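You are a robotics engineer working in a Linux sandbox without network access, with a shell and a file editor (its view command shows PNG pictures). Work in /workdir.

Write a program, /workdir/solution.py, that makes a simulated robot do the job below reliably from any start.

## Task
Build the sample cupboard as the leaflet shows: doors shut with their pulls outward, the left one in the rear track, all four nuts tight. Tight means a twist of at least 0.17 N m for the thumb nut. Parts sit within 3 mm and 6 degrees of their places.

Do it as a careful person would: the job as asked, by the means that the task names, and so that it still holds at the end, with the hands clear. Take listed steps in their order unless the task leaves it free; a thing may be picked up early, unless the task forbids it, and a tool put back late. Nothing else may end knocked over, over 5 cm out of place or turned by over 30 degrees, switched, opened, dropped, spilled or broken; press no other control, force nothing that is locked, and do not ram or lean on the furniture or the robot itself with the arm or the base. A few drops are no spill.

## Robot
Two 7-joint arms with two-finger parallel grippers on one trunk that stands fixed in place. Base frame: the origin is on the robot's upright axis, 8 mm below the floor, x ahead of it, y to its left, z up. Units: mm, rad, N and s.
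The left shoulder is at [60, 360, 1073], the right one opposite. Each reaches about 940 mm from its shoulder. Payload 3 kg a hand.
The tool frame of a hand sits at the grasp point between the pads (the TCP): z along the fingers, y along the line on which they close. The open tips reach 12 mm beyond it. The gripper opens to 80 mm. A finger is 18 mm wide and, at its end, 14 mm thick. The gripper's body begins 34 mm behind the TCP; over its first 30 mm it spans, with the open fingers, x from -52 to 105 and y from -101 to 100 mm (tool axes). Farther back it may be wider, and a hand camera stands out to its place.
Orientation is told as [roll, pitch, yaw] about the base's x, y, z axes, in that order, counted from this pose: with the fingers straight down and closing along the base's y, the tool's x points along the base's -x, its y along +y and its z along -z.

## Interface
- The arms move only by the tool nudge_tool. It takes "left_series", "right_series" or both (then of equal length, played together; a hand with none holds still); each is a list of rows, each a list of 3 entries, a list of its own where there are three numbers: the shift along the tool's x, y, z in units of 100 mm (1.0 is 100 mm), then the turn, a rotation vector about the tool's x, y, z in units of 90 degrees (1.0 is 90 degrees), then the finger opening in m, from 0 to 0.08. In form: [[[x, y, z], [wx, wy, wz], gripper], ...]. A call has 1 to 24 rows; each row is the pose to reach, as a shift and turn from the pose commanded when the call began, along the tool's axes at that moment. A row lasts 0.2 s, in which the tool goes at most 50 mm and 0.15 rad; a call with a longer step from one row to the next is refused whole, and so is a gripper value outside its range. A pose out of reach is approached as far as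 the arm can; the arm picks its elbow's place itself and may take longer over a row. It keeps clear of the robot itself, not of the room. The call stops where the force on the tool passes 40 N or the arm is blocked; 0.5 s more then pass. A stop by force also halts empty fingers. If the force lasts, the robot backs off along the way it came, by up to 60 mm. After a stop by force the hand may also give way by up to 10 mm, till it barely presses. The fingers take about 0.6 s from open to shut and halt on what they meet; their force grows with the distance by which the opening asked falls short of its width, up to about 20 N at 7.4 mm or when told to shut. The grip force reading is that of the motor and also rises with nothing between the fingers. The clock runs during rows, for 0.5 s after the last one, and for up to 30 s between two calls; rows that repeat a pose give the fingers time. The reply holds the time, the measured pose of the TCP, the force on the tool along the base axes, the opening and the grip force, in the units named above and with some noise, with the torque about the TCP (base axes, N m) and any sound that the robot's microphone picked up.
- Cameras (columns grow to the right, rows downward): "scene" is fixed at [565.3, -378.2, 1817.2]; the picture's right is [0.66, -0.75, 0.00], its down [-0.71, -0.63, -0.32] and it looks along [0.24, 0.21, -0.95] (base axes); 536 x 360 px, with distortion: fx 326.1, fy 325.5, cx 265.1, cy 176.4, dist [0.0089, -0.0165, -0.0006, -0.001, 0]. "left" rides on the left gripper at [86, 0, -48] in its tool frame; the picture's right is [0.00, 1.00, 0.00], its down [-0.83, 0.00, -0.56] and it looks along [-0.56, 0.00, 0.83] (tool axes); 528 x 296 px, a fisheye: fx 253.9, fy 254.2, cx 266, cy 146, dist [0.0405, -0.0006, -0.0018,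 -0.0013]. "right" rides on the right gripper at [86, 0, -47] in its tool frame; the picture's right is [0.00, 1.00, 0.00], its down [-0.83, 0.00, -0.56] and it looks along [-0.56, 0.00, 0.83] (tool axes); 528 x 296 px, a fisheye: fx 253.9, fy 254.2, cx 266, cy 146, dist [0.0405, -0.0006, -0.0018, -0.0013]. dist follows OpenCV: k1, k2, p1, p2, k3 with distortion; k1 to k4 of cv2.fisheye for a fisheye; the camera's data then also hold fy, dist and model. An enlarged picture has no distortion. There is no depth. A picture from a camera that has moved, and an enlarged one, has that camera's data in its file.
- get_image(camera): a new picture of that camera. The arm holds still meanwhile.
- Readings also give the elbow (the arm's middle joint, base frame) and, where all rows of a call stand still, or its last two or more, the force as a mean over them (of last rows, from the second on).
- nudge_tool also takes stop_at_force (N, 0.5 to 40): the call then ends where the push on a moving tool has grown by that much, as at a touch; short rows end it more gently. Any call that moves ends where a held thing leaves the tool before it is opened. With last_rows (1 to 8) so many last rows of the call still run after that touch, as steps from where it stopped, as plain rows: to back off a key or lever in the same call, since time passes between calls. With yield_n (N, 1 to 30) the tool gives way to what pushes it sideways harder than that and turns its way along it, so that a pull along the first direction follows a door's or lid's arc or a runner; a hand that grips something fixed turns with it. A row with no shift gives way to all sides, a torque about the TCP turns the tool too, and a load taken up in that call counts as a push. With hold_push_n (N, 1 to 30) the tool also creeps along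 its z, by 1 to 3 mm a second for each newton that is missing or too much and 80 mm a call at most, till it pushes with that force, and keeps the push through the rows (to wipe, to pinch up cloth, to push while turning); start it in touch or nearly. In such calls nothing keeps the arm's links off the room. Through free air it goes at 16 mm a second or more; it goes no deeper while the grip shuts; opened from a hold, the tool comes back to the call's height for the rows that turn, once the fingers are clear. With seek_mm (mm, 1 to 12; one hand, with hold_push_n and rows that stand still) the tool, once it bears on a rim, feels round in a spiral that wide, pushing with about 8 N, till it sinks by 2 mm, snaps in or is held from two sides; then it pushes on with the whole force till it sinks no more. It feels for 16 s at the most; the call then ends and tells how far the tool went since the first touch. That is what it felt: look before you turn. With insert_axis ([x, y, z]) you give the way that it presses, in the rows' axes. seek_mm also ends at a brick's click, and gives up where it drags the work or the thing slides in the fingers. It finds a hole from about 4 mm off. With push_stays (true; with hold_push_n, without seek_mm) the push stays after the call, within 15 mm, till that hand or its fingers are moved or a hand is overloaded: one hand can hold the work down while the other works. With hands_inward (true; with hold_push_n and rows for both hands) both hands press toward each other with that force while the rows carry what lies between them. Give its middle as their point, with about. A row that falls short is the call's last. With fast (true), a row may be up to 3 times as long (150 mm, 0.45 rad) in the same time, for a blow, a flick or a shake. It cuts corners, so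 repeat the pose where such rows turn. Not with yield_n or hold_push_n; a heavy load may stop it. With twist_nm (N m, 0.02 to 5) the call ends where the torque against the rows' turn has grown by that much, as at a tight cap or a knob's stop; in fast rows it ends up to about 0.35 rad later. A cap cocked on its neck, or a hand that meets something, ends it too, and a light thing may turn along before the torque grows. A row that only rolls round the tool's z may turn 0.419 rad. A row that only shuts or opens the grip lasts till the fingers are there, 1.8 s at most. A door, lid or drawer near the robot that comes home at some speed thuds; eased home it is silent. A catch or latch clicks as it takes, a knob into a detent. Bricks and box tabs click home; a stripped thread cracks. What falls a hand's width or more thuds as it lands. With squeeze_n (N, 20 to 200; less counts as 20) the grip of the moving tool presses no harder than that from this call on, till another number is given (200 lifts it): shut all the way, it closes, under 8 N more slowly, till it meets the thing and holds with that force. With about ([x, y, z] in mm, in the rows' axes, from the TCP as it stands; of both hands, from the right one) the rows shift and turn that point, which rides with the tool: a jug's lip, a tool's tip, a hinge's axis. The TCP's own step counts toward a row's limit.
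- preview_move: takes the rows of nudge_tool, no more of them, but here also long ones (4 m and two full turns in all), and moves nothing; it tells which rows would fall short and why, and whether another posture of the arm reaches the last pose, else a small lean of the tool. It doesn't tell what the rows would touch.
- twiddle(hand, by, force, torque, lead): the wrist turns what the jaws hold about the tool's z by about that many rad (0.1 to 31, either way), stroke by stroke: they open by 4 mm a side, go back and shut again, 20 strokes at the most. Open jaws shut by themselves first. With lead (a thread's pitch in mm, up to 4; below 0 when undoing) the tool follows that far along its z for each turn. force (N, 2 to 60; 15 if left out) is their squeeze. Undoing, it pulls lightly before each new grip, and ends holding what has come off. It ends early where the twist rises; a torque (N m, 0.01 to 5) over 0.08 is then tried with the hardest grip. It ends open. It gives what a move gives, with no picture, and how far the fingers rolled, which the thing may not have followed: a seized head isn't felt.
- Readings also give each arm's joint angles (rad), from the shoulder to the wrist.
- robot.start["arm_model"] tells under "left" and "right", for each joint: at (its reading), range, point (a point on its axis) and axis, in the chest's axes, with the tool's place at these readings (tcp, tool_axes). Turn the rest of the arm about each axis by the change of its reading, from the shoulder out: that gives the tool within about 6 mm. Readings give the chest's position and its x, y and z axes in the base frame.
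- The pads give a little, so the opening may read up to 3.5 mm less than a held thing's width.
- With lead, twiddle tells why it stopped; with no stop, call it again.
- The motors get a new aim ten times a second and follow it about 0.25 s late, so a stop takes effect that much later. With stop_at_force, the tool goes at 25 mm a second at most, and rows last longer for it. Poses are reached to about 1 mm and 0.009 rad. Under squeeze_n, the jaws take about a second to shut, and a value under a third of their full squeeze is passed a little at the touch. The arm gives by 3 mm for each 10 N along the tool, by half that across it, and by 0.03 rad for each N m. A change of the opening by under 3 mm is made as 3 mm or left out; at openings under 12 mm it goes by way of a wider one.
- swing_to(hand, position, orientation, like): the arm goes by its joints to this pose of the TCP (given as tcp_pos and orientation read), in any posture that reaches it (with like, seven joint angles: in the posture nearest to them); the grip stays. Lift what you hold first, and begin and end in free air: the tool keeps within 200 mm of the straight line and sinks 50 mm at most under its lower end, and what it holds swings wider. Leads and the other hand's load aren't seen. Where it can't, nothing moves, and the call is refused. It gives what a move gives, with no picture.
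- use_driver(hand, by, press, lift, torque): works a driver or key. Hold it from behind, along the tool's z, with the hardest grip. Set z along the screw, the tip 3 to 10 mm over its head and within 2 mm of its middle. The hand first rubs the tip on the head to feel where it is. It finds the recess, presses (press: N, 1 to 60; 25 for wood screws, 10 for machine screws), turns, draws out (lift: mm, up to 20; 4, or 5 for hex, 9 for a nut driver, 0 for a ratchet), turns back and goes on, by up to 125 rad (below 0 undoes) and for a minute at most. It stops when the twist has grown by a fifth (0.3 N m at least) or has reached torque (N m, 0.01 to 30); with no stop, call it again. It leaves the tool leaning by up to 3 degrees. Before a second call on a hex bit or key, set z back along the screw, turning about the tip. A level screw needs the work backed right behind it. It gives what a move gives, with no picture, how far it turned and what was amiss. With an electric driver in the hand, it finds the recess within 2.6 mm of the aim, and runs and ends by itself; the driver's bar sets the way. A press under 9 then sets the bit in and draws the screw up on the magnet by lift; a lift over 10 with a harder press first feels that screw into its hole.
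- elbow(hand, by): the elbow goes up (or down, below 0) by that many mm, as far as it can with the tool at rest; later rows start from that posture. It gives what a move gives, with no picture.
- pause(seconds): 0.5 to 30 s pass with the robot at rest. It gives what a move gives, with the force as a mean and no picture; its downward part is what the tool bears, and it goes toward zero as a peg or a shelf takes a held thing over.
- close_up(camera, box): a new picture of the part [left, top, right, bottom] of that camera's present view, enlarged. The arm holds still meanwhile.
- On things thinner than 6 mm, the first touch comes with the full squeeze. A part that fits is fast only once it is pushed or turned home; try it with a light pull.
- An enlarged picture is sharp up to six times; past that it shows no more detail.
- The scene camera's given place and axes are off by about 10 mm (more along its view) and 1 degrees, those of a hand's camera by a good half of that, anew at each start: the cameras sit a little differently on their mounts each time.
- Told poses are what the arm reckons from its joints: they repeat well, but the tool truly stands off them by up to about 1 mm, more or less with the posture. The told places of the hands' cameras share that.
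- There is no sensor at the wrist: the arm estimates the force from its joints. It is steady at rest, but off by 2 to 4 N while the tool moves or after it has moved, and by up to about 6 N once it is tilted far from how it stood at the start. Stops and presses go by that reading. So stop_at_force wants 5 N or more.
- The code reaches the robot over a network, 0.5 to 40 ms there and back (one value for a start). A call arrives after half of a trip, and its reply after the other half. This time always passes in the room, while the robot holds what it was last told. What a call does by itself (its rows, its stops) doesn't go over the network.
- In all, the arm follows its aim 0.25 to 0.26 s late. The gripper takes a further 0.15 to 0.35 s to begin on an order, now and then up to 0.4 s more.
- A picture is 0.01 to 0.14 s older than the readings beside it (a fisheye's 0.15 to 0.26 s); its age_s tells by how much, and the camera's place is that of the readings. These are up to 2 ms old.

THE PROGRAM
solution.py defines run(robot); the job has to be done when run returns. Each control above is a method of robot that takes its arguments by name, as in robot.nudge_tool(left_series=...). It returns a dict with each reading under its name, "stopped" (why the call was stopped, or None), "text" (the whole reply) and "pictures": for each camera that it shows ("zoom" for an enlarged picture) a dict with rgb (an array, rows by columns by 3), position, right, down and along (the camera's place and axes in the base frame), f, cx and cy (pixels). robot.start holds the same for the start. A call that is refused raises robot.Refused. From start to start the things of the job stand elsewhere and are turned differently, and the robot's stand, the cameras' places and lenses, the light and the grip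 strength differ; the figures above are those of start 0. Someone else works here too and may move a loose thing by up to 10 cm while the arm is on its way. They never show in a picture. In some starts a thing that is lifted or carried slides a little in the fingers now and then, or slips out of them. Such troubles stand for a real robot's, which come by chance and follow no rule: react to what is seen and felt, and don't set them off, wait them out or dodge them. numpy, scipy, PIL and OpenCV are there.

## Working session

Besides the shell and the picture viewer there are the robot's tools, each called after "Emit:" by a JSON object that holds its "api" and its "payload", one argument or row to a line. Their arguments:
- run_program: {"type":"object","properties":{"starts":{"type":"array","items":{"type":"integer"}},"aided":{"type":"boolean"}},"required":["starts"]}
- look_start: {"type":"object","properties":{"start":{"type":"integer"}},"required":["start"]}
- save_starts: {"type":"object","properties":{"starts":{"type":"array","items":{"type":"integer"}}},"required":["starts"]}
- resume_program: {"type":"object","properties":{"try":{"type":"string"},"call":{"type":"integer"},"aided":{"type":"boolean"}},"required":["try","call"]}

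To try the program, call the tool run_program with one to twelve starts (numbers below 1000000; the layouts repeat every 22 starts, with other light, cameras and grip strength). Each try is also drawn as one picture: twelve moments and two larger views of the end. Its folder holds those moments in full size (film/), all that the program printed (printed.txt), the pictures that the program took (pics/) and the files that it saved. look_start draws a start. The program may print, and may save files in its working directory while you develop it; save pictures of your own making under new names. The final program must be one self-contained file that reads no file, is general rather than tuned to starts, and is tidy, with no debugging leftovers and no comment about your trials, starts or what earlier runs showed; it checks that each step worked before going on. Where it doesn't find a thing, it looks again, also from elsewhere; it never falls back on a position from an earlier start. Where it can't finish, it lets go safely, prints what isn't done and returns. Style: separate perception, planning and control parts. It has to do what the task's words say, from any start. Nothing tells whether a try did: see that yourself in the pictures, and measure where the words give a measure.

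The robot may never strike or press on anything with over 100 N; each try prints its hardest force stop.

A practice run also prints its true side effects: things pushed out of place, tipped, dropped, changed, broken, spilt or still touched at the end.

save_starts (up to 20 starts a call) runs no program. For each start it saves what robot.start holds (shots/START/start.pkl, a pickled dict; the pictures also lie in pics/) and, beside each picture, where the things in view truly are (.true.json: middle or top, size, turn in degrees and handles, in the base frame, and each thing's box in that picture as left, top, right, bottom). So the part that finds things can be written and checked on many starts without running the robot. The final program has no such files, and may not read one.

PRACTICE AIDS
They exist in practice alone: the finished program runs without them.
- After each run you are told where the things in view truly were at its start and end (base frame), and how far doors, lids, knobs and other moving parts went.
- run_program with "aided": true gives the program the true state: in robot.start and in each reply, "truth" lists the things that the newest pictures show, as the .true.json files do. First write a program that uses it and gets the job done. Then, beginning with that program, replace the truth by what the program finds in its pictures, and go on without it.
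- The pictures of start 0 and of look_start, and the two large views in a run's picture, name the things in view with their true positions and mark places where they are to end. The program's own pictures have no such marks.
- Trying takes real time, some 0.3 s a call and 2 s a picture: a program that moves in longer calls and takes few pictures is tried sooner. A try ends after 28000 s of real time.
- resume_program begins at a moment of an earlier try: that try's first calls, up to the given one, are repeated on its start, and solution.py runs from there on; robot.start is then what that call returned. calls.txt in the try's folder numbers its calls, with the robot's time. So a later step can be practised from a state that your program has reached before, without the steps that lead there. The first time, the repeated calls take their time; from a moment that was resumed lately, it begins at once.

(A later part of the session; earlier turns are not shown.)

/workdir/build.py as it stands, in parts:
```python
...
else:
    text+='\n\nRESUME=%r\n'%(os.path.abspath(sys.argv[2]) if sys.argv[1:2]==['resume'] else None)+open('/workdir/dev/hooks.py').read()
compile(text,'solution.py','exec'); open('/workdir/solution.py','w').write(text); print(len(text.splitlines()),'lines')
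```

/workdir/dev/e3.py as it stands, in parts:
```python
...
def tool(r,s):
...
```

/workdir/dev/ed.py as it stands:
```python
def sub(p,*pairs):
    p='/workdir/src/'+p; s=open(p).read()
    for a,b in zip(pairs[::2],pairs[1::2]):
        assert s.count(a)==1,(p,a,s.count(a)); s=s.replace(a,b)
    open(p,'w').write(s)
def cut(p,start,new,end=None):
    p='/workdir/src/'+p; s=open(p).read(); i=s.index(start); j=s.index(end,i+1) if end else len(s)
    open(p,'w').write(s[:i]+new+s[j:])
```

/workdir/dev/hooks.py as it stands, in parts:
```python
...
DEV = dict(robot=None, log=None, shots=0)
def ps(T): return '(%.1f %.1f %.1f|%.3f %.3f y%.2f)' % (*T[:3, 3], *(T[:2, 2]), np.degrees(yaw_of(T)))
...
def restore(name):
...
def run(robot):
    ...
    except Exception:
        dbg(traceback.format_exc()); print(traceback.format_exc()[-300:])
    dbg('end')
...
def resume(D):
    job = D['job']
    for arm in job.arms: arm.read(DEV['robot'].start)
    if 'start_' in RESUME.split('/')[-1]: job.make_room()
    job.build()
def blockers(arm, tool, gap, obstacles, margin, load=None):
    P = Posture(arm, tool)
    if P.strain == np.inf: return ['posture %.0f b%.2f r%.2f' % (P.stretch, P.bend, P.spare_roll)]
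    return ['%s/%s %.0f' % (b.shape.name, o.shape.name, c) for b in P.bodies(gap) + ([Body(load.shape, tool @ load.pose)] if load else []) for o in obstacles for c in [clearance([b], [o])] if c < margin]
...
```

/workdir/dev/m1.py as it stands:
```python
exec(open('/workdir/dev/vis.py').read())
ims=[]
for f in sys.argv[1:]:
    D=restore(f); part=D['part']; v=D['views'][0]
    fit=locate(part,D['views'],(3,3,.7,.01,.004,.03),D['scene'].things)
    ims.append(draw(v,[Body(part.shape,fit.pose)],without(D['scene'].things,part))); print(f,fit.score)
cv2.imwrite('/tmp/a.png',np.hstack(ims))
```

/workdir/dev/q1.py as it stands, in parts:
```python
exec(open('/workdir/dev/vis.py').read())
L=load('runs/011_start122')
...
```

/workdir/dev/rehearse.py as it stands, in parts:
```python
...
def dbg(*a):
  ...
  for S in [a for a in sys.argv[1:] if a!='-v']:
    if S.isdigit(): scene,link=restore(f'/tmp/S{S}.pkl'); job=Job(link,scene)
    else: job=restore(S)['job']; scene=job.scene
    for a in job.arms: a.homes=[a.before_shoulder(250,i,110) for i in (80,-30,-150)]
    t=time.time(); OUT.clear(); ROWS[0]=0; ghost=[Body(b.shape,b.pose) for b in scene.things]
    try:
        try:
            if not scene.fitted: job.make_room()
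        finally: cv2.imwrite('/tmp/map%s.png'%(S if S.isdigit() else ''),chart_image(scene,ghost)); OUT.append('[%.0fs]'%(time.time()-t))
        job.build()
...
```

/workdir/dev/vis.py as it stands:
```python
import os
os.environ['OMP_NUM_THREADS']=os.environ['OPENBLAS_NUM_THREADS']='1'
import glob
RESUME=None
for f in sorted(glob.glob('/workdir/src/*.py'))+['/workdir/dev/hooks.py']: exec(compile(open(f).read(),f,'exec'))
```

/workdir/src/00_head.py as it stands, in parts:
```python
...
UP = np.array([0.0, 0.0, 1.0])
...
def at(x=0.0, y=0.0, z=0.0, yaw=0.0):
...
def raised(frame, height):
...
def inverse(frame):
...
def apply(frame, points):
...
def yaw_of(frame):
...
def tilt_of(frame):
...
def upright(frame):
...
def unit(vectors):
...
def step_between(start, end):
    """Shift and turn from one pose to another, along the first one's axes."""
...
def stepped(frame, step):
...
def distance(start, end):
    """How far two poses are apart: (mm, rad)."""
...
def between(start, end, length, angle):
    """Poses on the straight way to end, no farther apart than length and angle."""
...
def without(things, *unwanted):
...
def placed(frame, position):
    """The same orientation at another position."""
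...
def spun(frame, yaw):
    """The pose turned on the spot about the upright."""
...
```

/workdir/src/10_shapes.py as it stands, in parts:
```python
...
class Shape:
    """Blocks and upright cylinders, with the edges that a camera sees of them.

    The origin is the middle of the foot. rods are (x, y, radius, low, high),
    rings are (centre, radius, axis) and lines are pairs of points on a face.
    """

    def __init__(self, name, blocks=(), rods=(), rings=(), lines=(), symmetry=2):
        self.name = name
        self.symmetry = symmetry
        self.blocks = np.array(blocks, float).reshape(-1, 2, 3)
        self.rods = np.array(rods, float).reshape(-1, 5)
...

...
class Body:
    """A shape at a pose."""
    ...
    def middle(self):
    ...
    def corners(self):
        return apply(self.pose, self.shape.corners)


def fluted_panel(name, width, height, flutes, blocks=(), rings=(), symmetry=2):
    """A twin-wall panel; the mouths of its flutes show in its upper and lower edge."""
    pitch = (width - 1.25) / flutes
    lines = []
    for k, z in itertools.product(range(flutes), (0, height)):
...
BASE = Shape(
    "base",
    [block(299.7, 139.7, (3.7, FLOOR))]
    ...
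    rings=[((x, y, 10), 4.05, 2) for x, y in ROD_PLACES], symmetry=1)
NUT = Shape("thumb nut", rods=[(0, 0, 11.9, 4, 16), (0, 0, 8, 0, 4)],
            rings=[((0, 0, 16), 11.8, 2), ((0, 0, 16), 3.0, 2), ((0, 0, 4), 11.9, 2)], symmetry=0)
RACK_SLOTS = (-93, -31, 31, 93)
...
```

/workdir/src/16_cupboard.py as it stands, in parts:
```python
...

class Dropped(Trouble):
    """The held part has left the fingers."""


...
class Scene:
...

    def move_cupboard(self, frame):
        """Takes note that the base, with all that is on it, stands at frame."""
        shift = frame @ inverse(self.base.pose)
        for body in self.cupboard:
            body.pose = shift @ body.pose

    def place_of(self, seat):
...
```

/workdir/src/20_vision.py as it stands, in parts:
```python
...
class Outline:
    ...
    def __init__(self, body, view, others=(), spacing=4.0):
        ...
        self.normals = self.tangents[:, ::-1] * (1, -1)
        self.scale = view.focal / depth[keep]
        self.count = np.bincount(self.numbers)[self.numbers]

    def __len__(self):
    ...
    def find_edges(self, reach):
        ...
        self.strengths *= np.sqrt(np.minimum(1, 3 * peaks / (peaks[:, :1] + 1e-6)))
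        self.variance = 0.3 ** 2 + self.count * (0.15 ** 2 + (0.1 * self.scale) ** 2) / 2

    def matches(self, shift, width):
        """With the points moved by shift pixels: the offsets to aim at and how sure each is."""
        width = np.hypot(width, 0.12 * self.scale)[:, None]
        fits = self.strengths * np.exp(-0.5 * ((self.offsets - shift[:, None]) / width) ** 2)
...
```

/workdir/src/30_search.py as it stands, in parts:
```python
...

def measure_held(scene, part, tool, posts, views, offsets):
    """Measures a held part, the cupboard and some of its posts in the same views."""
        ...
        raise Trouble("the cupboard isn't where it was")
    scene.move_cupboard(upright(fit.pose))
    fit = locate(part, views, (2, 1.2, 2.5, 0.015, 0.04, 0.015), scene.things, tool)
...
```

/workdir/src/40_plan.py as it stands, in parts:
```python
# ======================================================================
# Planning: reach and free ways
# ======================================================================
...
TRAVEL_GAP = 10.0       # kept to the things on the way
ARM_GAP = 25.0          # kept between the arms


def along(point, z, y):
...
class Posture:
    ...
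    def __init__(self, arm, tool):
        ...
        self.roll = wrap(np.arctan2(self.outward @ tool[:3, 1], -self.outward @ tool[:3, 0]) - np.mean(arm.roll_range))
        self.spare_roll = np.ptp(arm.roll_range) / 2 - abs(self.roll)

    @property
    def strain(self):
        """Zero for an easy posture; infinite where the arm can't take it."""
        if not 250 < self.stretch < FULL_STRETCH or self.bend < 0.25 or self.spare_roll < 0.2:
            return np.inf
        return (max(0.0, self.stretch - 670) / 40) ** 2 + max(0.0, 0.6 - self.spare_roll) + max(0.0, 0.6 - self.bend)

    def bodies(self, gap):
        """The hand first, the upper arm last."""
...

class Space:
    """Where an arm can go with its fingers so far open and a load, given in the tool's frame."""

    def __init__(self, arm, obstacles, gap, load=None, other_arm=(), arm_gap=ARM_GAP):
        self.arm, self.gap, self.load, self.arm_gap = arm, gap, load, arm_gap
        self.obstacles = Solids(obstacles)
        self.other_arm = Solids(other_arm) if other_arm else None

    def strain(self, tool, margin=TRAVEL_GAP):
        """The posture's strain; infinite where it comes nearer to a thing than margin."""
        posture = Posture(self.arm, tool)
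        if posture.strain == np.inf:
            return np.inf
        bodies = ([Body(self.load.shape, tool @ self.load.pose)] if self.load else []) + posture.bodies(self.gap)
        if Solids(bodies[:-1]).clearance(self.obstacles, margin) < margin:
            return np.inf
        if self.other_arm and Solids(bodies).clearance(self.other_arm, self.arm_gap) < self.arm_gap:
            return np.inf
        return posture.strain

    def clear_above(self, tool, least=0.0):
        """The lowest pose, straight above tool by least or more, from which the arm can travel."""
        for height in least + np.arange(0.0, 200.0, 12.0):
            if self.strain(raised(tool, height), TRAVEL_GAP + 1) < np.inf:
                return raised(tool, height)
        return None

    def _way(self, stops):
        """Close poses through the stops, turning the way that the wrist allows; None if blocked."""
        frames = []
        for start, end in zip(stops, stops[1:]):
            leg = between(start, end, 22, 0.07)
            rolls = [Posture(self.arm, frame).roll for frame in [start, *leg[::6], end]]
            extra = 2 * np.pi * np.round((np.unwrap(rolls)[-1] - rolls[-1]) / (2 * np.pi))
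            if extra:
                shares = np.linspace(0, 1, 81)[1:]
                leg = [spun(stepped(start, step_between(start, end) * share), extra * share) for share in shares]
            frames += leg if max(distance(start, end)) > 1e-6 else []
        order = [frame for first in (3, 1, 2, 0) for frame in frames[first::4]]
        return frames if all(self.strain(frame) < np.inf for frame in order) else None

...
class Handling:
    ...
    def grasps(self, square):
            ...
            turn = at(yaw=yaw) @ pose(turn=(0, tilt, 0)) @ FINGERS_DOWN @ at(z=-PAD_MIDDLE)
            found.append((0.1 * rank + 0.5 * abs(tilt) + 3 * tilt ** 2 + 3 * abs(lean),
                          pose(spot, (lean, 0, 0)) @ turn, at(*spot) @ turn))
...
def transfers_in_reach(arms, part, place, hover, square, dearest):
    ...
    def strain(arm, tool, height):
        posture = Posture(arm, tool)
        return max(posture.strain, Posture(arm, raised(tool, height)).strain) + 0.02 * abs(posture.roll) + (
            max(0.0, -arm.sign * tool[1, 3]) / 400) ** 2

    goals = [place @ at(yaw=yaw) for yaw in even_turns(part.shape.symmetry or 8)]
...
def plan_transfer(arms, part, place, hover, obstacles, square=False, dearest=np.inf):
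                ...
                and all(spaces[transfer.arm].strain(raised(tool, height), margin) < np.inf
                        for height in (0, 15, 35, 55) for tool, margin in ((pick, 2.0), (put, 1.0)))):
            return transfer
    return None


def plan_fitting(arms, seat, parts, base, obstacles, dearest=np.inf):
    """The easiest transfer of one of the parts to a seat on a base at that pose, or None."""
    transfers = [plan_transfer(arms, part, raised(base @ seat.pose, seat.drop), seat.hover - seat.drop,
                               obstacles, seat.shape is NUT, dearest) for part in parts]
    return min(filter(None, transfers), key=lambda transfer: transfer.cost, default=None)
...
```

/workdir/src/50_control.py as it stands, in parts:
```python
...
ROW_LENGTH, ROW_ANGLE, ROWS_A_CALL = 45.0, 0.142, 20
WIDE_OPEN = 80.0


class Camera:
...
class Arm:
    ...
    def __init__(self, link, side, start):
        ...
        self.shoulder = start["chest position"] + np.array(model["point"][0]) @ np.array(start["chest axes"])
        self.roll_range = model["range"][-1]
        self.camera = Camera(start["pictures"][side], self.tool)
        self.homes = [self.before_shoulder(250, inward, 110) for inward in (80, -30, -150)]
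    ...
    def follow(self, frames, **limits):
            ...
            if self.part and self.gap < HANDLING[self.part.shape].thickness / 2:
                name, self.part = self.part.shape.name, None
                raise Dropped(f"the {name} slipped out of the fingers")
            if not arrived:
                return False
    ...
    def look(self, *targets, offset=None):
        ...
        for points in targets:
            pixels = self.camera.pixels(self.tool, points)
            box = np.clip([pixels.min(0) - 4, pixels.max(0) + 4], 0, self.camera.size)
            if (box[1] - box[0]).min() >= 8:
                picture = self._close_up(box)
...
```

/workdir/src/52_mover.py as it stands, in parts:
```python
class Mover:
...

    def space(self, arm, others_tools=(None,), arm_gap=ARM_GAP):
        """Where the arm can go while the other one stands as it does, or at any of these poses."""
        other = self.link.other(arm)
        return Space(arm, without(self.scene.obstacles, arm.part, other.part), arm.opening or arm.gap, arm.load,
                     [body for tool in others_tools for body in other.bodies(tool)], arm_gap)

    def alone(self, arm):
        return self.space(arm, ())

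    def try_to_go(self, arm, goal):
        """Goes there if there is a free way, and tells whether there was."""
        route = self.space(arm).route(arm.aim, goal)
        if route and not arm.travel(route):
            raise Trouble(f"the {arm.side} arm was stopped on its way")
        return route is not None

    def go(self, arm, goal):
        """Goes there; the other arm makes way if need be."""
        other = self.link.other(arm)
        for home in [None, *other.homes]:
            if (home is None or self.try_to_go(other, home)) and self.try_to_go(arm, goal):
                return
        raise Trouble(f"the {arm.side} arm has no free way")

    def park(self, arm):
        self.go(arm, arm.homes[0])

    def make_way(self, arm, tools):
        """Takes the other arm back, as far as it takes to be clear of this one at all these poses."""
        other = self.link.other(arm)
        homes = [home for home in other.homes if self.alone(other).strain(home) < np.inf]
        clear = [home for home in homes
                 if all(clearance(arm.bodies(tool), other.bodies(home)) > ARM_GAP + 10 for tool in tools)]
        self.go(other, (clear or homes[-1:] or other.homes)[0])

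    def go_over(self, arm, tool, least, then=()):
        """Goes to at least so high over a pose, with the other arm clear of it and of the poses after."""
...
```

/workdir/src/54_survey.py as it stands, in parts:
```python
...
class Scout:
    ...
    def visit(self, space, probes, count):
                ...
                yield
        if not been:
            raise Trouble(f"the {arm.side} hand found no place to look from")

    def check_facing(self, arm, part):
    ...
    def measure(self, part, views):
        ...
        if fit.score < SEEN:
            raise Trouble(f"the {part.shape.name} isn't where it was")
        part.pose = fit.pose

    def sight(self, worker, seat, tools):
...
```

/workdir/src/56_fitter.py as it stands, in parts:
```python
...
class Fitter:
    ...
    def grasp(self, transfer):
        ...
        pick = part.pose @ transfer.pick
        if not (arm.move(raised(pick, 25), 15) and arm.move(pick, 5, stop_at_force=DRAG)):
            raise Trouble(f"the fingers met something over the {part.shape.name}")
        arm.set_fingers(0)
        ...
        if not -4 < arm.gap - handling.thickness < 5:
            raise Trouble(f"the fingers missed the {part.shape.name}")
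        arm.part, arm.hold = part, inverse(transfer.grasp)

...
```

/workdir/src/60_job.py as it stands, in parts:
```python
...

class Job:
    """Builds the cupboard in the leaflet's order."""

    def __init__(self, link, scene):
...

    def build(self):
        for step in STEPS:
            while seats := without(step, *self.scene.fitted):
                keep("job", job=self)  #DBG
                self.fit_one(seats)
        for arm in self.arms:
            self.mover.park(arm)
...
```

```bash
cd /workdir && cat > dev/q2.py <<'E'
exec(open('/workdir/dev/vis.py').read())
for S in range(110,132):
    scene,link=restore(f'/tmp/S{S}.pkl')
    def d(b,spots): return min(np.linalg.norm((apply(b.pose,s)-a.shoulder)[:2]) for a in link.arms for s in spots)
    rack=[f for f in scene.fixtures if f.shape is RACK][0]
    print(S,'tbl %.0f'%scene.table,*['%s %.0f'%(sh.name[:5],max(d(b,HANDLING[sh].spots) for b in scene.spare(sh))) for sh in (BACK,DOOR,SIDE,POST,SHELF,TOP,NUT)],'base',ps(scene.base.pose),'edge base %.0f rack %.0f'%(scene.edge_gap(scene.base),scene.edge_gap(rack)),'corner',ps(scene.corner))
E
python3 dev/q2.py; python3 mont.py /tmp/a.png 4 0.85 /tmp/map1*.png
```

```text
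110 tbl 748 back  833 door 768 side  778 corne 769 shelf 829 top 740 thumb 671 base (741.5 -80.0 748.0|0.000 0.000 y90.12) edge base 124 rack 129 corner (558.4 552.8 748.1|0.000 0.000 y-1.38)
111 tbl 737 back  761 door 699 side  708 corne 684 shelf 780 top 623 thumb 604 base (700.0 -54.0 737.4|0.000 0.000 y-91.00) edge base 102 rack 70 corner (565.7 549.9 737.4|0.000 0.000 y-4.50)
112 tbl 746 back  812 door 744 side  775 corne 796 shelf 815 top 640 thumb 612 base (714.0 8.0 746.4|0.000 0.000 y-94.00) edge base 114 rack 169 corner (477.6 597.6 746.4|0.000 0.000 y3.25)
113 tbl 731 back  684 door 642 side  613 corne 832 shelf 728 top 789 thumb 546 base (697.0 224.1 731.6|0.000 0.000 y-74.35) edge base 118 rack 77 corner (359.8 808.4 731.4|0.000 0.000 y13.29)
114 tbl 745 back  772 door 718 side  709 corne 662 shelf 670 top 506 thumb 555 base (593.0 -25.0 745.4|0.000 0.000 y-99.00) edge base 100 rack 146 corner (540.8 592.9 745.4|0.000 0.000 y-11.75)
115 tbl 732 back  709 door 634 side  686 corne 517 shelf 602 top 480 thumb 517 base (575.8 -193.1 731.2|0.000 -0.000 y-102.08) edge base 110 rack 42 corner (542.9 462.6 731.8|0.000 0.000 y-13.29)
116 tbl 748 back  643 door 589 side  580 corne 739 shelf 647 top 679 thumb 494 base (607.0 161.0 748.4|0.000 0.000 y-81.00) edge base 134 rack 126 corner (341.0 722.0 748.4|0.000 0.000 y5.25)
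117 tbl 741 back  532 door 460 side  508 corne 740 shelf 667 top 655 thumb 542 base (627.0 83.0 741.4|0.000 0.000 y-77.00) edge base 125 rack 65 corner (237.0 632.1 741.4|0.000 0.000 y17.50)
118 tbl 733 back  796 door 746 side  728 corne 802 shelf 774 top 705 thumb 653 base (725.0 73.7 732.8|0.000 0.000 y-85.65) edge base 131 rack 141 corner (487.1 672.3 732.6|0.000 0.000 y3.21)
119 tbl 731 back  840 door 774 side  796 corne 744 shelf 828 top 679 thumb 649 base (739.4 -50.4 730.7|0.000 -0.000 y-99.30) edge base 92 rack 95 corner (608.3 565.7 731.1|0.000 0.000 y-4.13)
120 tbl 747 back  689 door 627 side  637 corne 862 shelf 705 top 707 thumb 596 base (660.0 159.0 747.4|0.000 0.000 y-81.00) edge base 100 rack 127 corner (347.3 698.5 747.4|0.000 0.000 y13.25)
121 tbl 746 back  683 door 623 side  622 corne 830 shelf 735 top 815 thumb 561 base (655.5 216.1 746.7|0.000 0.000 y-76.50) edge base 107 rack 99 corner (318.9 802.9 746.4|0.000 0.000 y14.44)
122 tbl 731 back  800 door 747 side  736 corne 717 shelf 788 top 622 thumb 652 base (721.2 -90.4 730.8|0.000 -0.000 y-100.20) edge base 112 rack 37 corner (671.6 524.6 730.8|0.000 0.000 y-13.29)
123 tbl 734 back  657 door 593 side  612 corne 659 shelf 689 top 598 thumb 536 base (620.0 -87.0 734.4|0.000 0.000 y-88.00) edge base 116 rack 67 corner (423.0 513.8 734.4|0.000 0.000 y0.75)
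124 tbl 731 back  517 door 456 side  460 corne 609 shelf 624 top 656 thumb 469 base (525.0 20.0 731.4|0.000 0.000 y-82.00) edge base 104 rack 54 corner (287.5 625.2 731.4|0.000 0.000 y5.25)
125 tbl 733 back  704 door 663 side  633 corne 586 shelf 675 top 556 thumb 585 base (635.0 -122.0 733.4|0.000 0.000 y-96.00) edge base 119 rack 21 corner (578.0 550.3 733.4|0.000 0.000 y-13.00)
126 tbl 733 back  859 door 802 side  798 corne 684 shelf 691 top 592 thumb 632 base (666.0 -191.4 733.0|0.000 -0.000 y-99.57) edge base 98 rack 99 corner (630.0 426.6 733.3|0.000 0.000 y-13.29)
127 tbl 735 back  511 door 457 side  449 corne 627 shelf 645 top 605 thumb 516 base (552.0 71.0 735.4|0.000 0.000 y-76.00) edge base 110 rack 59 corner (231.7 668.4 735.4|0.000 0.000 y12.50)
128 tbl 738 back  772 door 706 side  724 corne 844 shelf 805 top 678 thumb 645 base (736.9 63.8 737.7|0.000 0.000 y-86.23) edge base 135 rack 104 corner (497.1 654.9 738.5|0.000 0.000 y3.21)
129 tbl 744 back  606 door 552 side  543 corne 648 shelf 719 top 667 thumb 541 base (622.0 19.0 744.4|0.000 0.000 y-92.00) edge base 121 rack 15 corner (446.0 634.8 744.4|0.000 0.000 y-1.50)
130 tbl 738 back  724 door 673 side  659 corne 780 shelf 759 top 656 thumb 619 base (690.1 77.5 737.8|0.000 0.000 y-88.43) edge base 122 rack 82 corner (499.4 695.1 737.5|0.000 0.000 y-0.69)
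131 tbl 744 back  707 door 648 side  647 corne 692 shelf 687 top 669 thumb 586 base (637.0 64.0 744.4|0.000 0.000 y-86.00) edge base 126 rack 131 corner (415.2 706.8 744.4|0.000 0.000 y1.75)
```

View /tmp/a.png

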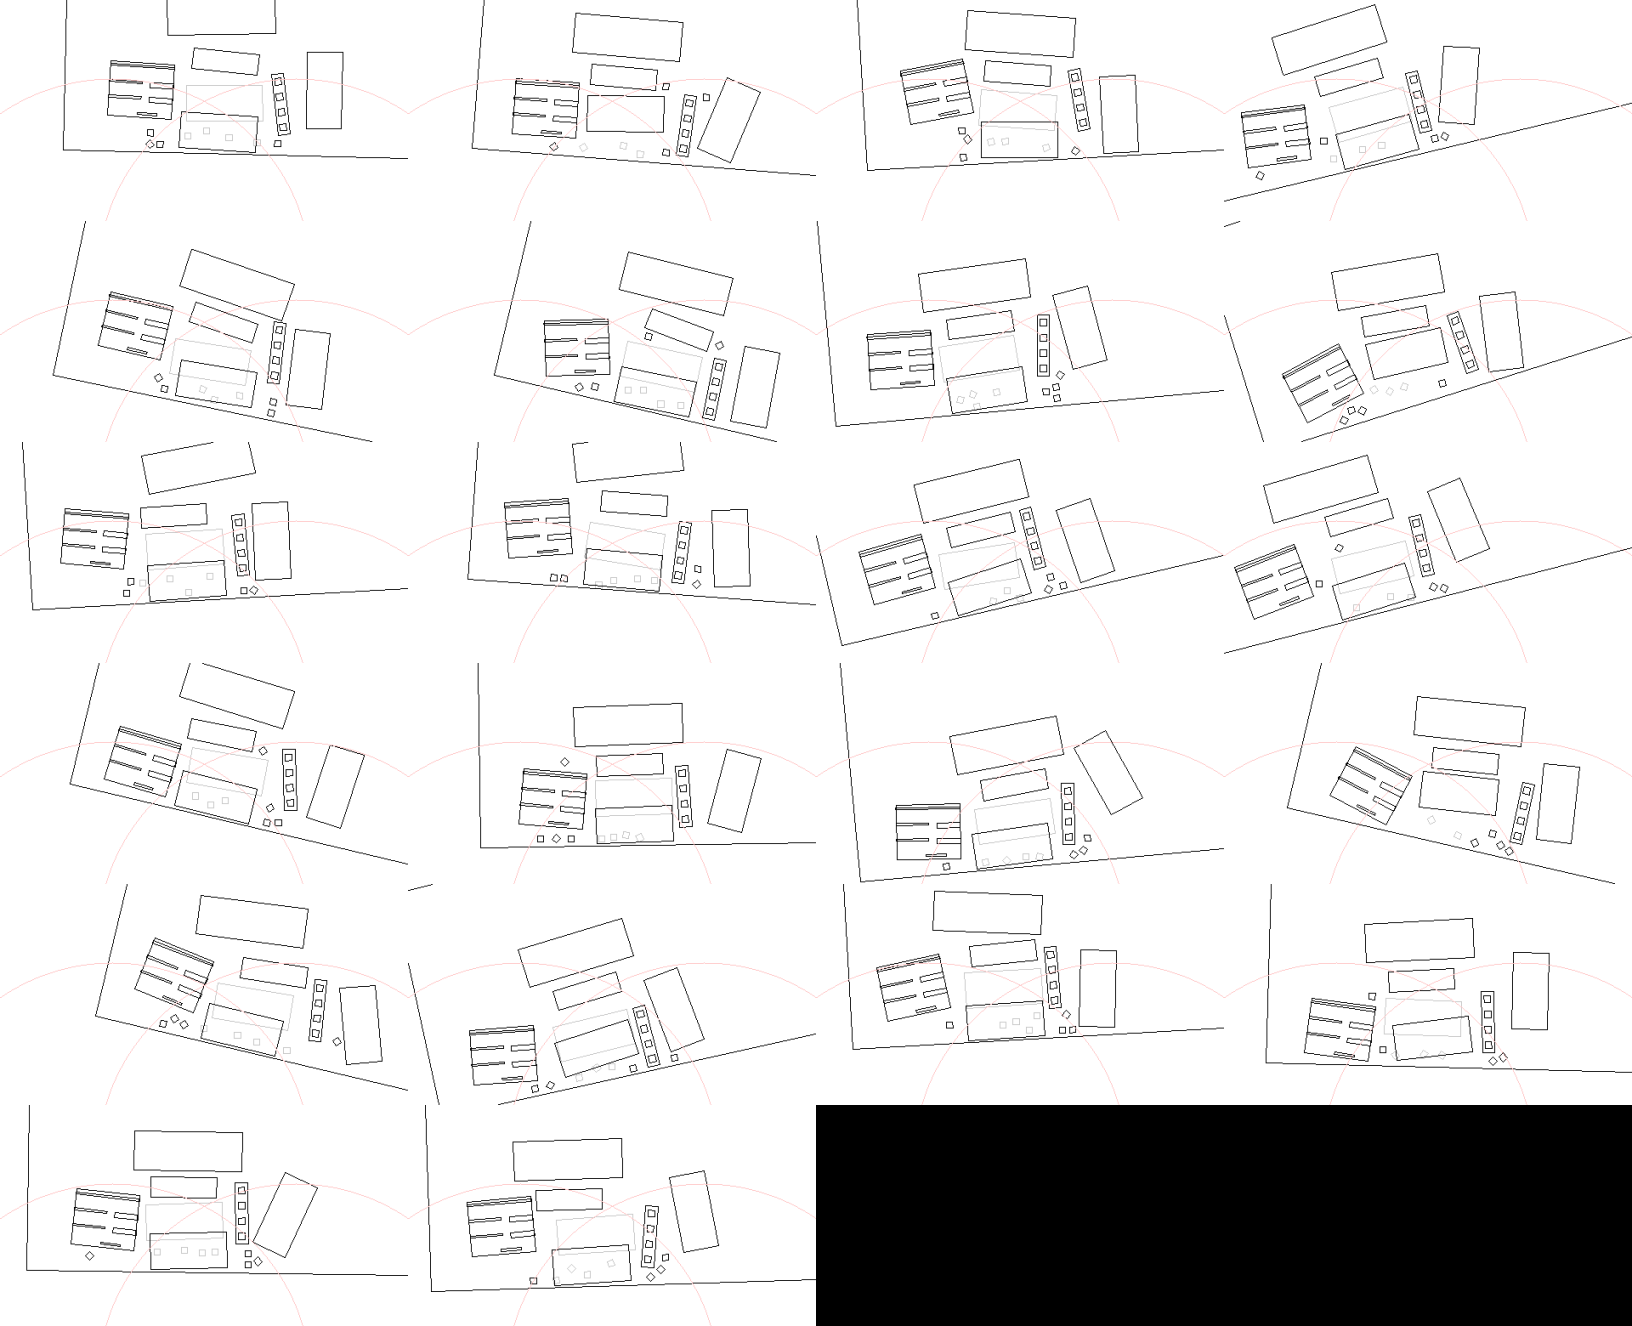

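```bash
cd /workdir && cat > /tmp/e.py <<'E'
exec(open('/workdir/dev/ed.py').read())
sub('50_control.py','''        self.roll_range = model["range"][-1]
''','''        self.roll_range = np.sort(np.sign(np.dot(model["axis"][-1], model["tool_axes"][2])) * np.array(model["range"][-1]))
''',
'''            pixels = self.camera.pixels(self.tool, points)
            box = np.clip([pixels.min(0) - 4, pixels.max(0) + 4], 0, self.camera.size)
''','''            pixels = self.camera.pixels(self.tool, np.vstack([points, np.mean(points, axis=0) + SURROUNDINGS]))
            box = np.clip([pixels.min(0) - 4, pixels.max(0) + 4], 0, self.camera.size)
''',
'''WIDE_OPEN = 80.0
''','''WIDE_OPEN = 80.0
SURROUNDINGS = 55.0 * np.vstack([np.eye(3), -np.eye(3)])    # a view shows at least so much round its target
''')
sub('40_plan.py','self.spare_roll < 0.2:','self.spare_roll < 0.35:','max(0.0, 0.6 - self.spare_roll)','max(0.0, 0.7 - self.spare_roll)')
sub('10_shapes.py','''    rings are (centre, radius, axis) and lines are pairs of points on a face.
''','''    rings are (centre, radius, axis) and lines are pairs of points on a face.
    The true edges stray from these by about roughness.
''','lines=(), symmetry=2):\n        self.name = name\n        self.symmetry = symmetry\n','lines=(), symmetry=2, roughness=0.12):\n        self.name, self.symmetry, self.roughness = name, symmetry, roughness\n',
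'''NUT = Shape("thumb nut", rods=[(0, 0, 11.9, 4, 16), (0, 0, 8, 0, 4)],
            rings=[((0, 0, 16), 11.8, 2), ((0, 0, 16), 3.0, 2), ((0, 0, 4), 11.9, 2)], symmetry=0)''',
'''NUT = Shape("thumb nut", rods=[(0, 0, 11.75, 4.8, 15.3), (0, 0, 8, 0, 16)], symmetry=0, roughness=0.4,
            rings=[((0, 0, 15.3), 11.75, 2), ((0, 0, 16), 3.1, 2), ((0, 0, 4.8), 11.75, 2)])''')
sub('20_vision.py','''        self.scale = view.focal / depth[keep]
''','''        self.scale = view.focal / depth[keep]
        self.roughness = body.shape.roughness * self.scale
''','(0.1 * self.scale) ** 2','(0.8 * self.roughness) ** 2','np.hypot(width, 0.12 * self.scale)','np.hypot(width, self.roughness)')
sub('16_cupboard.py','''    def move_cupboard(self, frame):
        """Takes note that the base, with all that is on it, stands at frame."""
        shift = frame @ inverse(self.base.pose)
        for body in self.cupboard:
            body.pose = shift @ body.pose
''','''    def group_of(self, body):
        """The bodies that move with this one; the first carries the others."""
        groups = [[carrier, *[part for part in self.loose if carrier.carries(part)]]
                  for carrier in self.fixtures if carrier.shape is not LEAFLET]
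        return next((group for group in [self.cupboard, *groups] if body in group), [body])

    def note(self, body, frame):
        """Takes note that a body is at frame, and its group with it."""
        shift = placed(at(yaw=yaw_of(frame @ inverse(body.pose))), frame[:3, 3] * (1, 1, 0)) @ at(*-body.pose[:2, 3])
        for member in self.group_of(body):
            member.pose = shift @ member.pose
        body.pose = frame
''')
sub('10_shapes.py','''        return apply(self.pose, self.shape.corners)
''','''        return apply(self.pose, self.shape.corners)

    def carries(self, part):
        """Whether the part stands on this body."""
        foot = apply(inverse(self.pose), part.pose[:3, 3]) - 4 * UP
        return bool(((foot > self.shape.low) & (foot < self.shape.high)).all()) and tilt_of(part.pose) < 0.2
''')
sub('30_search.py','scene.move_cupboard(upright(fit.pose))','scene.note(base, upright(fit.pose))',
'''def measure_held(''','''def find_again(scene, body, views):
    """Looks in the views for a body that has been moved, with its group; tells whether it was found."""
    chart, group = Chart(views, scene.table), scene.group_of(body)
    others = without(scene.things, *group)
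    if body.shape is NUT:
        found = find_nuts(chart, 1, others)
    else:
        foot = inverse(at(*group[0].pose[:2, 3], scene.table, yaw_of(group[0].pose)))
        found = find_group(chart, [Body(member.shape, foot @ member.pose) for member in group], others)
    for member, there in zip(group, found or ()):
        dbg("  found", member.shape.name, ps(member.pose), ps(there.pose))  #DBG
        member.pose = there.pose
    return bool(found)


def measure_held(''')
sub('16_cupboard.py','''class Dropped(Trouble):
    """The held part has left the fingers."""
''','''class Missing(Trouble):
    """A part isn't where it should be."""

    def __init__(self, part, how="isn't where it was"):
        super().__init__(f"the {part.shape.name} {how}")
        self.part = part
''')
sub('50_control.py','''                name, self.part = self.part.shape.name, None
                raise Dropped(f"the {name} slipped out of the fingers")
''','''                part, self.part = self.part, None
                raise Missing(part, "slipped out of the fingers")
''')
sub('54_survey.py','''            raise Trouble(f"the {part.shape.name} isn't where it was")
        part.pose = fit.pose
''','''            raise Missing(part)
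        self.scene.note(part, fit.pose)

    def searching_looks(self, part):
        """Views of the table round a part's last place, then of all of it."""
        region = np.array([(*(part.middle[:2] + shift), self.scene.table + 20)
                           for shift in itertools.product(range(-150, 151, 50), repeat=2)])
        for arm in sorted(self.link.arms, key=lambda arm: np.linalg.norm(arm.shoulder - part.middle)):
            self.mover.park(self.link.other(arm))
            for _ in self.visit(self.mover.space(arm), [region], 2):
                yield arm.look(np.vstack([region, region + part.shape.height * UP]))
        for spot in OVERLOOKS:
            yield [view for views in self.look_round(spot) for view in views[:-1]]

    def search(self, part):
        if not any(find_again(self.scene, part, views) for views in self.searching_looks(part)):
            raise Trouble(f"the {part.shape.name} is nowhere to be seen")
''','''        if not been:
            raise Trouble(f"the {arm.side} hand found no place to look from")
''','')
sub('56_fitter.py','''        if not (arm.move(raised(pick, 25), 15) and arm.move(pick, 5, stop_at_force=DRAG)):
''','''        if not (arm.move(raised(pick, 45), 15) and arm.move(pick, 5, stop_at_force=DRAG)):
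''','''            raise Trouble(f"the fingers missed the {part.shape.name}")
''','''            raise Missing(part, "isn't between the fingers")
''')
sub('60_job.py','''    def build(self):
''','''    def persist(self, step, *arguments):
        """Does a step; after trouble it gets the hands clear, looks for what is missing and tries again."""
        for attempt in range(ATTEMPTS):
            try:
                return step(*arguments)
            except Trouble as trouble:
                dbg("TROUBLE", trouble, where(trouble))  #DBG
                if attempt == ATTEMPTS - 1 or any(arm.part for arm in self.arms):
                    raise
                for arm in self.arms:
                    arm.set_fingers(max(arm.opening, arm.gap + 14 * (arm.opening == 0)))
                    self.mover.rise(arm)
                if isinstance(trouble, Missing):
                    self.scout.search(trouble.part)

    def build(self):
''','''                self.fit_one(seats)
''','''                self.persist(self.fit_one, seats)
''','''    job.make_room()
''','''    job.persist(job.make_room)
''','''

class Job:''','''
ATTEMPTS = 3


class Job:''')
s=open('/workdir/dev/hooks.py').read()
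s=s.replace("    for arm in job.arms: arm.read(DEV['robot'].start)\n","    for arm in job.arms: arm.read(DEV['robot'].start)\n    mend(job)\n").replace("job.make_room()","job.persist(job.make_room)")
s=s.replace("dbg(traceback.format_exc()); print(traceback.format_exc()[-300:])","dbg(traceback.format_exc()); print(traceback.format_exc()[-100:])")
s+='''def where(e): return '>'.join(f.name for f in traceback.extract_tb(e.__traceback__)[1:])
def mend(job):
    for a in job.arms: a.roll_range = np.sort(-a.sign * np.array([-3.64774, 2.07694]))
'''
open('/workdir/dev/hooks.py','w').write(s)
E
python3 /tmp/e.py && sed -i 's/^    t=time.time(); OUT.clear()/    mend(job); t=time.time(); OUT.clear()/' dev/rehearse.py && python3 dev/m1.py runs/011_start115/measure_0074.pkl runs/011_start118/measure_0063.pkl runs/011_start128/measure_0090.pkl; python3 build.py resume runs/011_start122/job_0303.pkl; sed -n 300,306p runs/011_start122/calls.txt
```

```text
runs/011_start115/measure_0074.pkl 0.7556052254379162
runs/011_start118/measure_0063.pkl 0.7537927582091182
runs/011_start128/measure_0090.pkl 0.7952158323777256
2146 lines
300 450.6 s nudge_tool
301 452.1 s nudge_tool
302 454.1 s nudge_tool
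303 455.0 s nudge_tool
304 459.5 s nudge_tool
305 462.7 s nudge_tool
```

Emit:
{"api": "resume_program", "payload": {
  "try": "011_start122",
  "call": 303,
  "aided": true
}}

```text
start 122: the program ran to its end; ended at 473 s after 6 calls; force stops 0; side effects: none; picture: runs/012_start122/film.png
truly, at the start (base frame, mm): cupboard base middle [721.0, -90.0, 815.0], turned -100.0 degrees; corner post middle [598.0, -340.0, 807.0], turned -88.0 degrees; corner post middle [658.0, -337.0, 807.0], turned -88.0 degrees; corner post middle [718.0, -335.0, 807.0], turned -88.0 degrees; corner post middle [778.0, -332.0, 807.0], turned -88.0 degrees; back panel middle [848.0, 212.0, 804.0], turned -106.0 degrees; side panel middle [701.0, 172.0, 804.0], turned -106.0 degrees; sliding door middle [747.0, 306.0, 802.0], turned -106.0 degrees; side panel middle [761.0, 154.0, 804.0], turned -106.0 degrees; sliding door middle [806.0, 289.0, 802.0], turned -106.0 degrees; divider panel middle [661.0, 236.0, 773.0], turned -106.0 degrees; lipped shelf middle [864.0, -71.0, 742.0], turned -102.0 degrees; cupboard top middle [663.0, -515.0, 763.0], turned 162.0 degrees; thumb nut middle [625.0, 34.0, 738.0], turned -117.0 degrees; thumb nut middle [591.0, -27.0, 738.0], turned 56.0 degrees; thumb nut middle [606.0, -84.0, 738.0], turned 177.0 degrees
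truly, at the end (base frame, mm): cupboard base middle [614.0, -65.0, 815.0], turned -104.0 degrees; corner post middle [634.0, -210.0, 811.0], turned -106.0 degrees; corner post middle [528.0, -183.0, 811.0], turned -105.0 degrees; corner post middle [702.0, 52.0, 811.0], turned -104.0 degrees; corner post middle [595.0, 79.0, 811.0], turned -105.0 degrees; back panel middle [669.0, -78.0, 811.0], turned -104.0 degrees; side panel middle [723.0, 164.0, 805.0], turned -107.0 degrees; sliding door middle [770.0, 298.0, 802.0], turned -107.0 degrees; side panel middle [783.0, 146.0, 805.0], turned -107.0 degrees; sliding door middle [829.0, 280.0, 802.0], turned -107.0 degrees; divider panel middle [679.0, 229.0, 773.0], turned -107.0 degrees; lipped shelf middle [864.0, -71.0, 742.0], turned -102.0 degrees; cupboard top middle [663.0, -515.0, 763.0], turned 162.0 degrees; thumb nut middle [802.0, -231.0, 738.0], turned 94.0 degrees; thumb nut middle [559.0, -273.0, 738.0], turned 43.0 degrees; thumb nut middle [730.0, -397.0, 738.0], turned -60.0 degrees
e
    raise Trouble(f"the {arm.side} hand can't rise")
<run_path>.Trouble: the left hand can't rise
```

```bash
cd /workdir && cat > /tmp/e.py <<'E'
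exec(open('/workdir/dev/ed.py').read())
cut('40_plan.py','''        self.spare_roll = np.ptp''','''        self.spare_roll = np.ptp(arm.roll_range) / 2 - abs(self.roll)
        # Below zero, the posture comes too near the end of a joint.
        self.spare = min((self.stretch - 250) / 100, (FULL_STRETCH - self.stretch) / 30,
                         self.bend - 0.25, self.spare_roll - 0.35)
        self.effort = (max(0.0, self.stretch - 670) / 40) ** 2 + max(0.0, 0.7 - self.spare_roll) + max(0.0, 0.6 - self.bend)

''','    def bodies(self, gap)')
cut('40_plan.py','class Space:','''class Space:
    """Where an arm can go with its fingers so far open and a load, given in the tool's frame."""

    def __init__(self, arm, obstacles, gap, load=None, other_arm=(), arm_gap=ARM_GAP):
        self.arm, self.gap, self.load, self.arm_gap = arm, gap, load, arm_gap
        self.obstacles = Solids(obstacles)
        self.other_arm = Solids(other_arm) if other_arm else None
        self.spare = 0.0

    def _bodies(self, posture):
        return ([Body(self.load.shape, posture.tool @ self.load.pose)] if self.load else []) + posture.bodies(self.gap)

    def admitting(self, tool):
        """Widens the limits, if need be, so that the arm may leave this pose."""
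        posture = Posture(self.arm, tool)
        self.spare = min(0.0, posture.spare - 0.05)
        if self.other_arm:
            self.arm_gap = min(self.arm_gap, Solids(self._bodies(posture)).clearance(self.other_arm, 99) - 8)
        return self

    def strain(self, tool, margin=TRAVEL_GAP):
        """The posture's effort; infinite where it is out of reach or comes nearer to a thing than margin."""
        posture = Posture(self.arm, tool)
        if posture.spare < self.spare:
            return np.inf
        bodies = self._bodies(posture)
        if Solids(bodies[:-1]).clearance(self.obstacles, margin) < margin:
            return np.inf
        if self.other_arm and Solids(bodies).clearance(self.other_arm, self.arm_gap) < self.arm_gap:
            return np.inf
        return posture.effort

    def clear_above(self, tool, least=0.0):
        """The lowest pose, straight above tool by least or more, from which the arm can travel."""
        for height in least + np.arange(0.0, 200.0, 12.0):
            if self.strain(raised(tool, height), TRAVEL_GAP + 1) < np.inf:
                return raised(tool, height)
        return None

    def _leg(self, start, end):
        """Close poses on the straight way, turning the way round that the wrist allows; None if blocked."""
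        if max(distance(start, end)) < 1e-6:
            return []
        if self.strain(end) == np.inf:
            return None
        leg = between(start, end, 22, 0.07)
        rolls = [Posture(self.arm, frame).roll for frame in [start, *leg[::6], end]]
        extra = 2 * np.pi * np.round((np.unwrap(rolls)[-1] - rolls[-1]) / (2 * np.pi))
        if extra:
            leg = [spun(stepped(start, step_between(start, end) * share), extra * share)
                   for share in np.linspace(0, 1, 81)[1:]]
        free = all(self.strain(frame) < np.inf for first in (3, 1, 2, 0) for frame in leg[first::4])
        return leg if free else None

    def _stops(self, start, end):
        """Stops for ways up, across and down, the shortest ways first."""
        def over(frame, height, pull):
            inward = unit((self.arm.shoulder - frame[:3, 3])[:2]) * pull
            near = Posture(self.arm, frame).stretch < 600
            return at(*(0 * inward if near else inward), height - frame[2, 3]) @ frame

        low, high = sorted((start[2, 3], end[2, 3]))
        arcs = [(high + rise, pull) for rise, pull in sorted(itertools.product((0, 45, 90, 140, 200), (0, 30, 70)), key=sum)]
        for height, pull in arcs:
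            up, down = over(start, height, pull), over(end, height, pull)
            for turning_place in ([], [placed(up, down[:3, 3])], [placed(down, up[:3, 3])]):
                yield [up, *turning_place, down]
        for rise, pull in itertools.product((0, 70, 140, 210), (0, 50)):
            up, down = (over(frame, max(frame[2, 3], low + rise), pull) for frame in (start, end))
            for spot in DETOURS:
                hub = self.arm.before_shoulder(*spot)[:3, 3]
                yield [up, placed(up, hub), placed(down, hub), down]

    def route(self, start, end):
        """A free way as a list of close poses; None if there is none."""
        known = {}
        for stops in self._stops(start, end) if self.strain(end) < np.inf else ():
            frames = []
            for here, there in zip([start, *stops], [*stops, end]):
                key = here.tobytes() + there.tobytes()
                if key not in known:
                    known[key] = self._leg(here, there)
                if known[key] is None:
                    break
                frames += known[key]
            else:
                return frames
        return None


''','# ======================================================================\n# Planning: grasps')
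sub('40_plan.py','''ARM_GAP = 25.0          # kept between the arms
''','''ARM_GAP = 25.0          # kept between the arms
DETOURS = ((450, 200, -20), (400, 50, 40), (480, 320, -60), (330, 150, 80))     # ahead of, inside and above the shoulder
''','3 * abs(lean)','7 * abs(lean)',
'''        posture = Posture(arm, tool)
        return max(posture.strain, Posture(arm, raised(tool, height)).strain) + 0.02 * abs(posture.roll) + (
            max(0.0, -arm.sign * tool[1, 3]) / 400) ** 2
''','''        low, high = Posture(arm, tool), Posture(arm, raised(tool, height))
        crossing = max(0.0, -arm.sign * tool[1, 3]) / 250
        return np.inf if min(low.spare, high.spare) < 0.03 else (
            max(low.effort, high.effort) + 0.02 * abs(low.roll) + crossing ** 2)
''',
'''                        for height in (0, 15, 35, 55) for tool, margin in ((pick, 2.0), (put, 1.0)))):
            return transfer
    return None
''','''                        for height in (0, 15, 35, 55) for tool, margin in ((pick, 2.0), (put, 1.0)))):
            if not hover or dearest < np.inf:
                return transfer
            laden = Space(transfer.arm, others, handling.thickness, Body(part.shape, inverse(transfer.grasp)))
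            ends = [laden.clear_above(pick, handling.lift), laden.clear_above(put, hover)]
            if all(end is not None for end in ends) and laden.route(*ends) is not None:
                return transfer
    return None
''')
cut('52_mover.py','    def space(self','''    def space(self, arm, others_tools=(None,), arm_gap=ARM_GAP):
        """Where the arm can go while the other one stands as it does, or at any of these poses."""
        other = self.link.other(arm)
        return Space(arm, without(self.scene.obstacles, arm.part, other.part), arm.opening or arm.gap, arm.load,
                     [body for tool in others_tools for body in other.bodies(tool)], arm_gap)

    def alone(self, arm):
        return self.space(arm, ()).admitting(arm.aim)

    def try_to_go(self, arm, goal):
        """Goes there if there is a free way, and tells whether there was."""
        route = self.space(arm).admitting(arm.aim).route(arm.aim, goal)
        if route and not arm.travel(route):
            raise Trouble(f"the {arm.side} arm was stopped on its way")
        return route is not None

    def go(self, arm, *goals):
        """Goes to the first of the goals that it has a way to; the other arm makes way if need be."""
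        other = self.link.other(arm)
        for home in [None, *other.homes]:
            if (home is None or self.try_to_go(other, home)) and any(self.try_to_go(arm, goal) for goal in goals):
                return
        raise Trouble(f"the {arm.side} arm has no free way")

    def park(self, arm):
        self.go(arm, *arm.homes)

    def make_way(self, arm, tools):
        """Takes the other arm back, as far as it takes to be well clear of this one at all these poses."""
        other, bodies = self.link.other(arm), [body for tool in tools for body in arm.bodies(tool)]
        self.go(other, *sorted(other.homes, key=lambda home: -clearance(bodies, other.bodies(home), 3 * ARM_GAP)))

''','    def go_over')
s=open('/workdir/dev/hooks.py').read().replace('P.strain == np.inf','P.spare < 0'); open('/workdir/dev/hooks.py','w').write(s)
E
python3 /tmp/e.py; cat > dev/q3.py <<'E'
exec(open('/workdir/dev/vis.py').read())
for S in (110,119):
    scene,link=restore(f'/tmp/S{S}.pkl'); job=Job(link,scene); mend(job); arms=link.arms
    shelf,=scene.spare(SHELF); base=scene.base
    scene.loose=without(scene.loose,*scene.spare(NUT))
    others=without(scene.obstacles,base,scene.room[0])
    t=time.time()
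    for yaw in (-.3,-.15,0,.15,.3):
        row=[]
        for aside in range(-100,101,20):
            frame = spun(at(*aside * scene.corner[:3, 1]) @ base.pose, yaw)
            spare = scene.edge_gap(Body(BASE, frame)) - EDGE_GAP
            frame=at(*-spare * scene.corner[:3, 0]) @ frame
            c=clearance([Body(BASE,frame)],others)
            T=plan_fitting(arms,SHELF_SEAT,[shelf],frame,obstacles_at(SHELF_SEAT,frame,scene),9) if c>5 else None
            row.append('%3.0f:%-13s'%(c,'%s%.1f x%.0f'%(T.arm.side[0],T.cost,T.pick[0,3]) if T else '-'))
        print(S,yaw,*row)
    print(time.time()-t)
E
python3 dev/q3.py
```

```text
110 -0.3  -8:-              -8:-              -8:-               1:-              21:-              40:-              34:-              15:-              -4:-              -7:-             -10:-            
110 -0.15  -8:-              -8:-              -8:-               6:-              26:-              40:-              40:-              21:-               1:-              -7:-              -7:-            
110 0  -8:-              -8:-              -5:-              15:-              34:-              40:-              35:-              15:-              -4:-              -9:-              -8:-            
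110 0.15  -8:-              -8:-              -4:-              16:-              36:-              40:-              27:-               7:-              -7:-             -10:-              -9:-            
110 0.3  -8:-              -8:-              -8:-               5:r4.5 x0        25:r4.5 x0        40:-              23:-               3:-              -7:-              -8:-              -8:-            
13.149646282196045
119 -0.3  -9:-              -9:-              -9:-              -7:-              13:-              33:-              20:-               2:-              -7:-             -10:-             -10:-            
119 -0.15  -9:-              -9:-              -9:-              -4:-              16:-              36:-              33:-              14:-              -6:-              -6:-              -9:-            
119 0  -9:-              -9:-              -9:-               3:-              23:-              40:-              37:-              17:-              -3:-              -6:-              -6:-            
119 0.15  -9:-              -9:-              -9:-               0:-              20:-              40:-              31:-              11:-              -6:-              -9:-              -7:-            
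119 0.3  -9:-              -9:-              -9:-              -7:-              13:-              33:-              25:-               5:-              -6:-              -9:-              -6:-            
9.678571939468384
```

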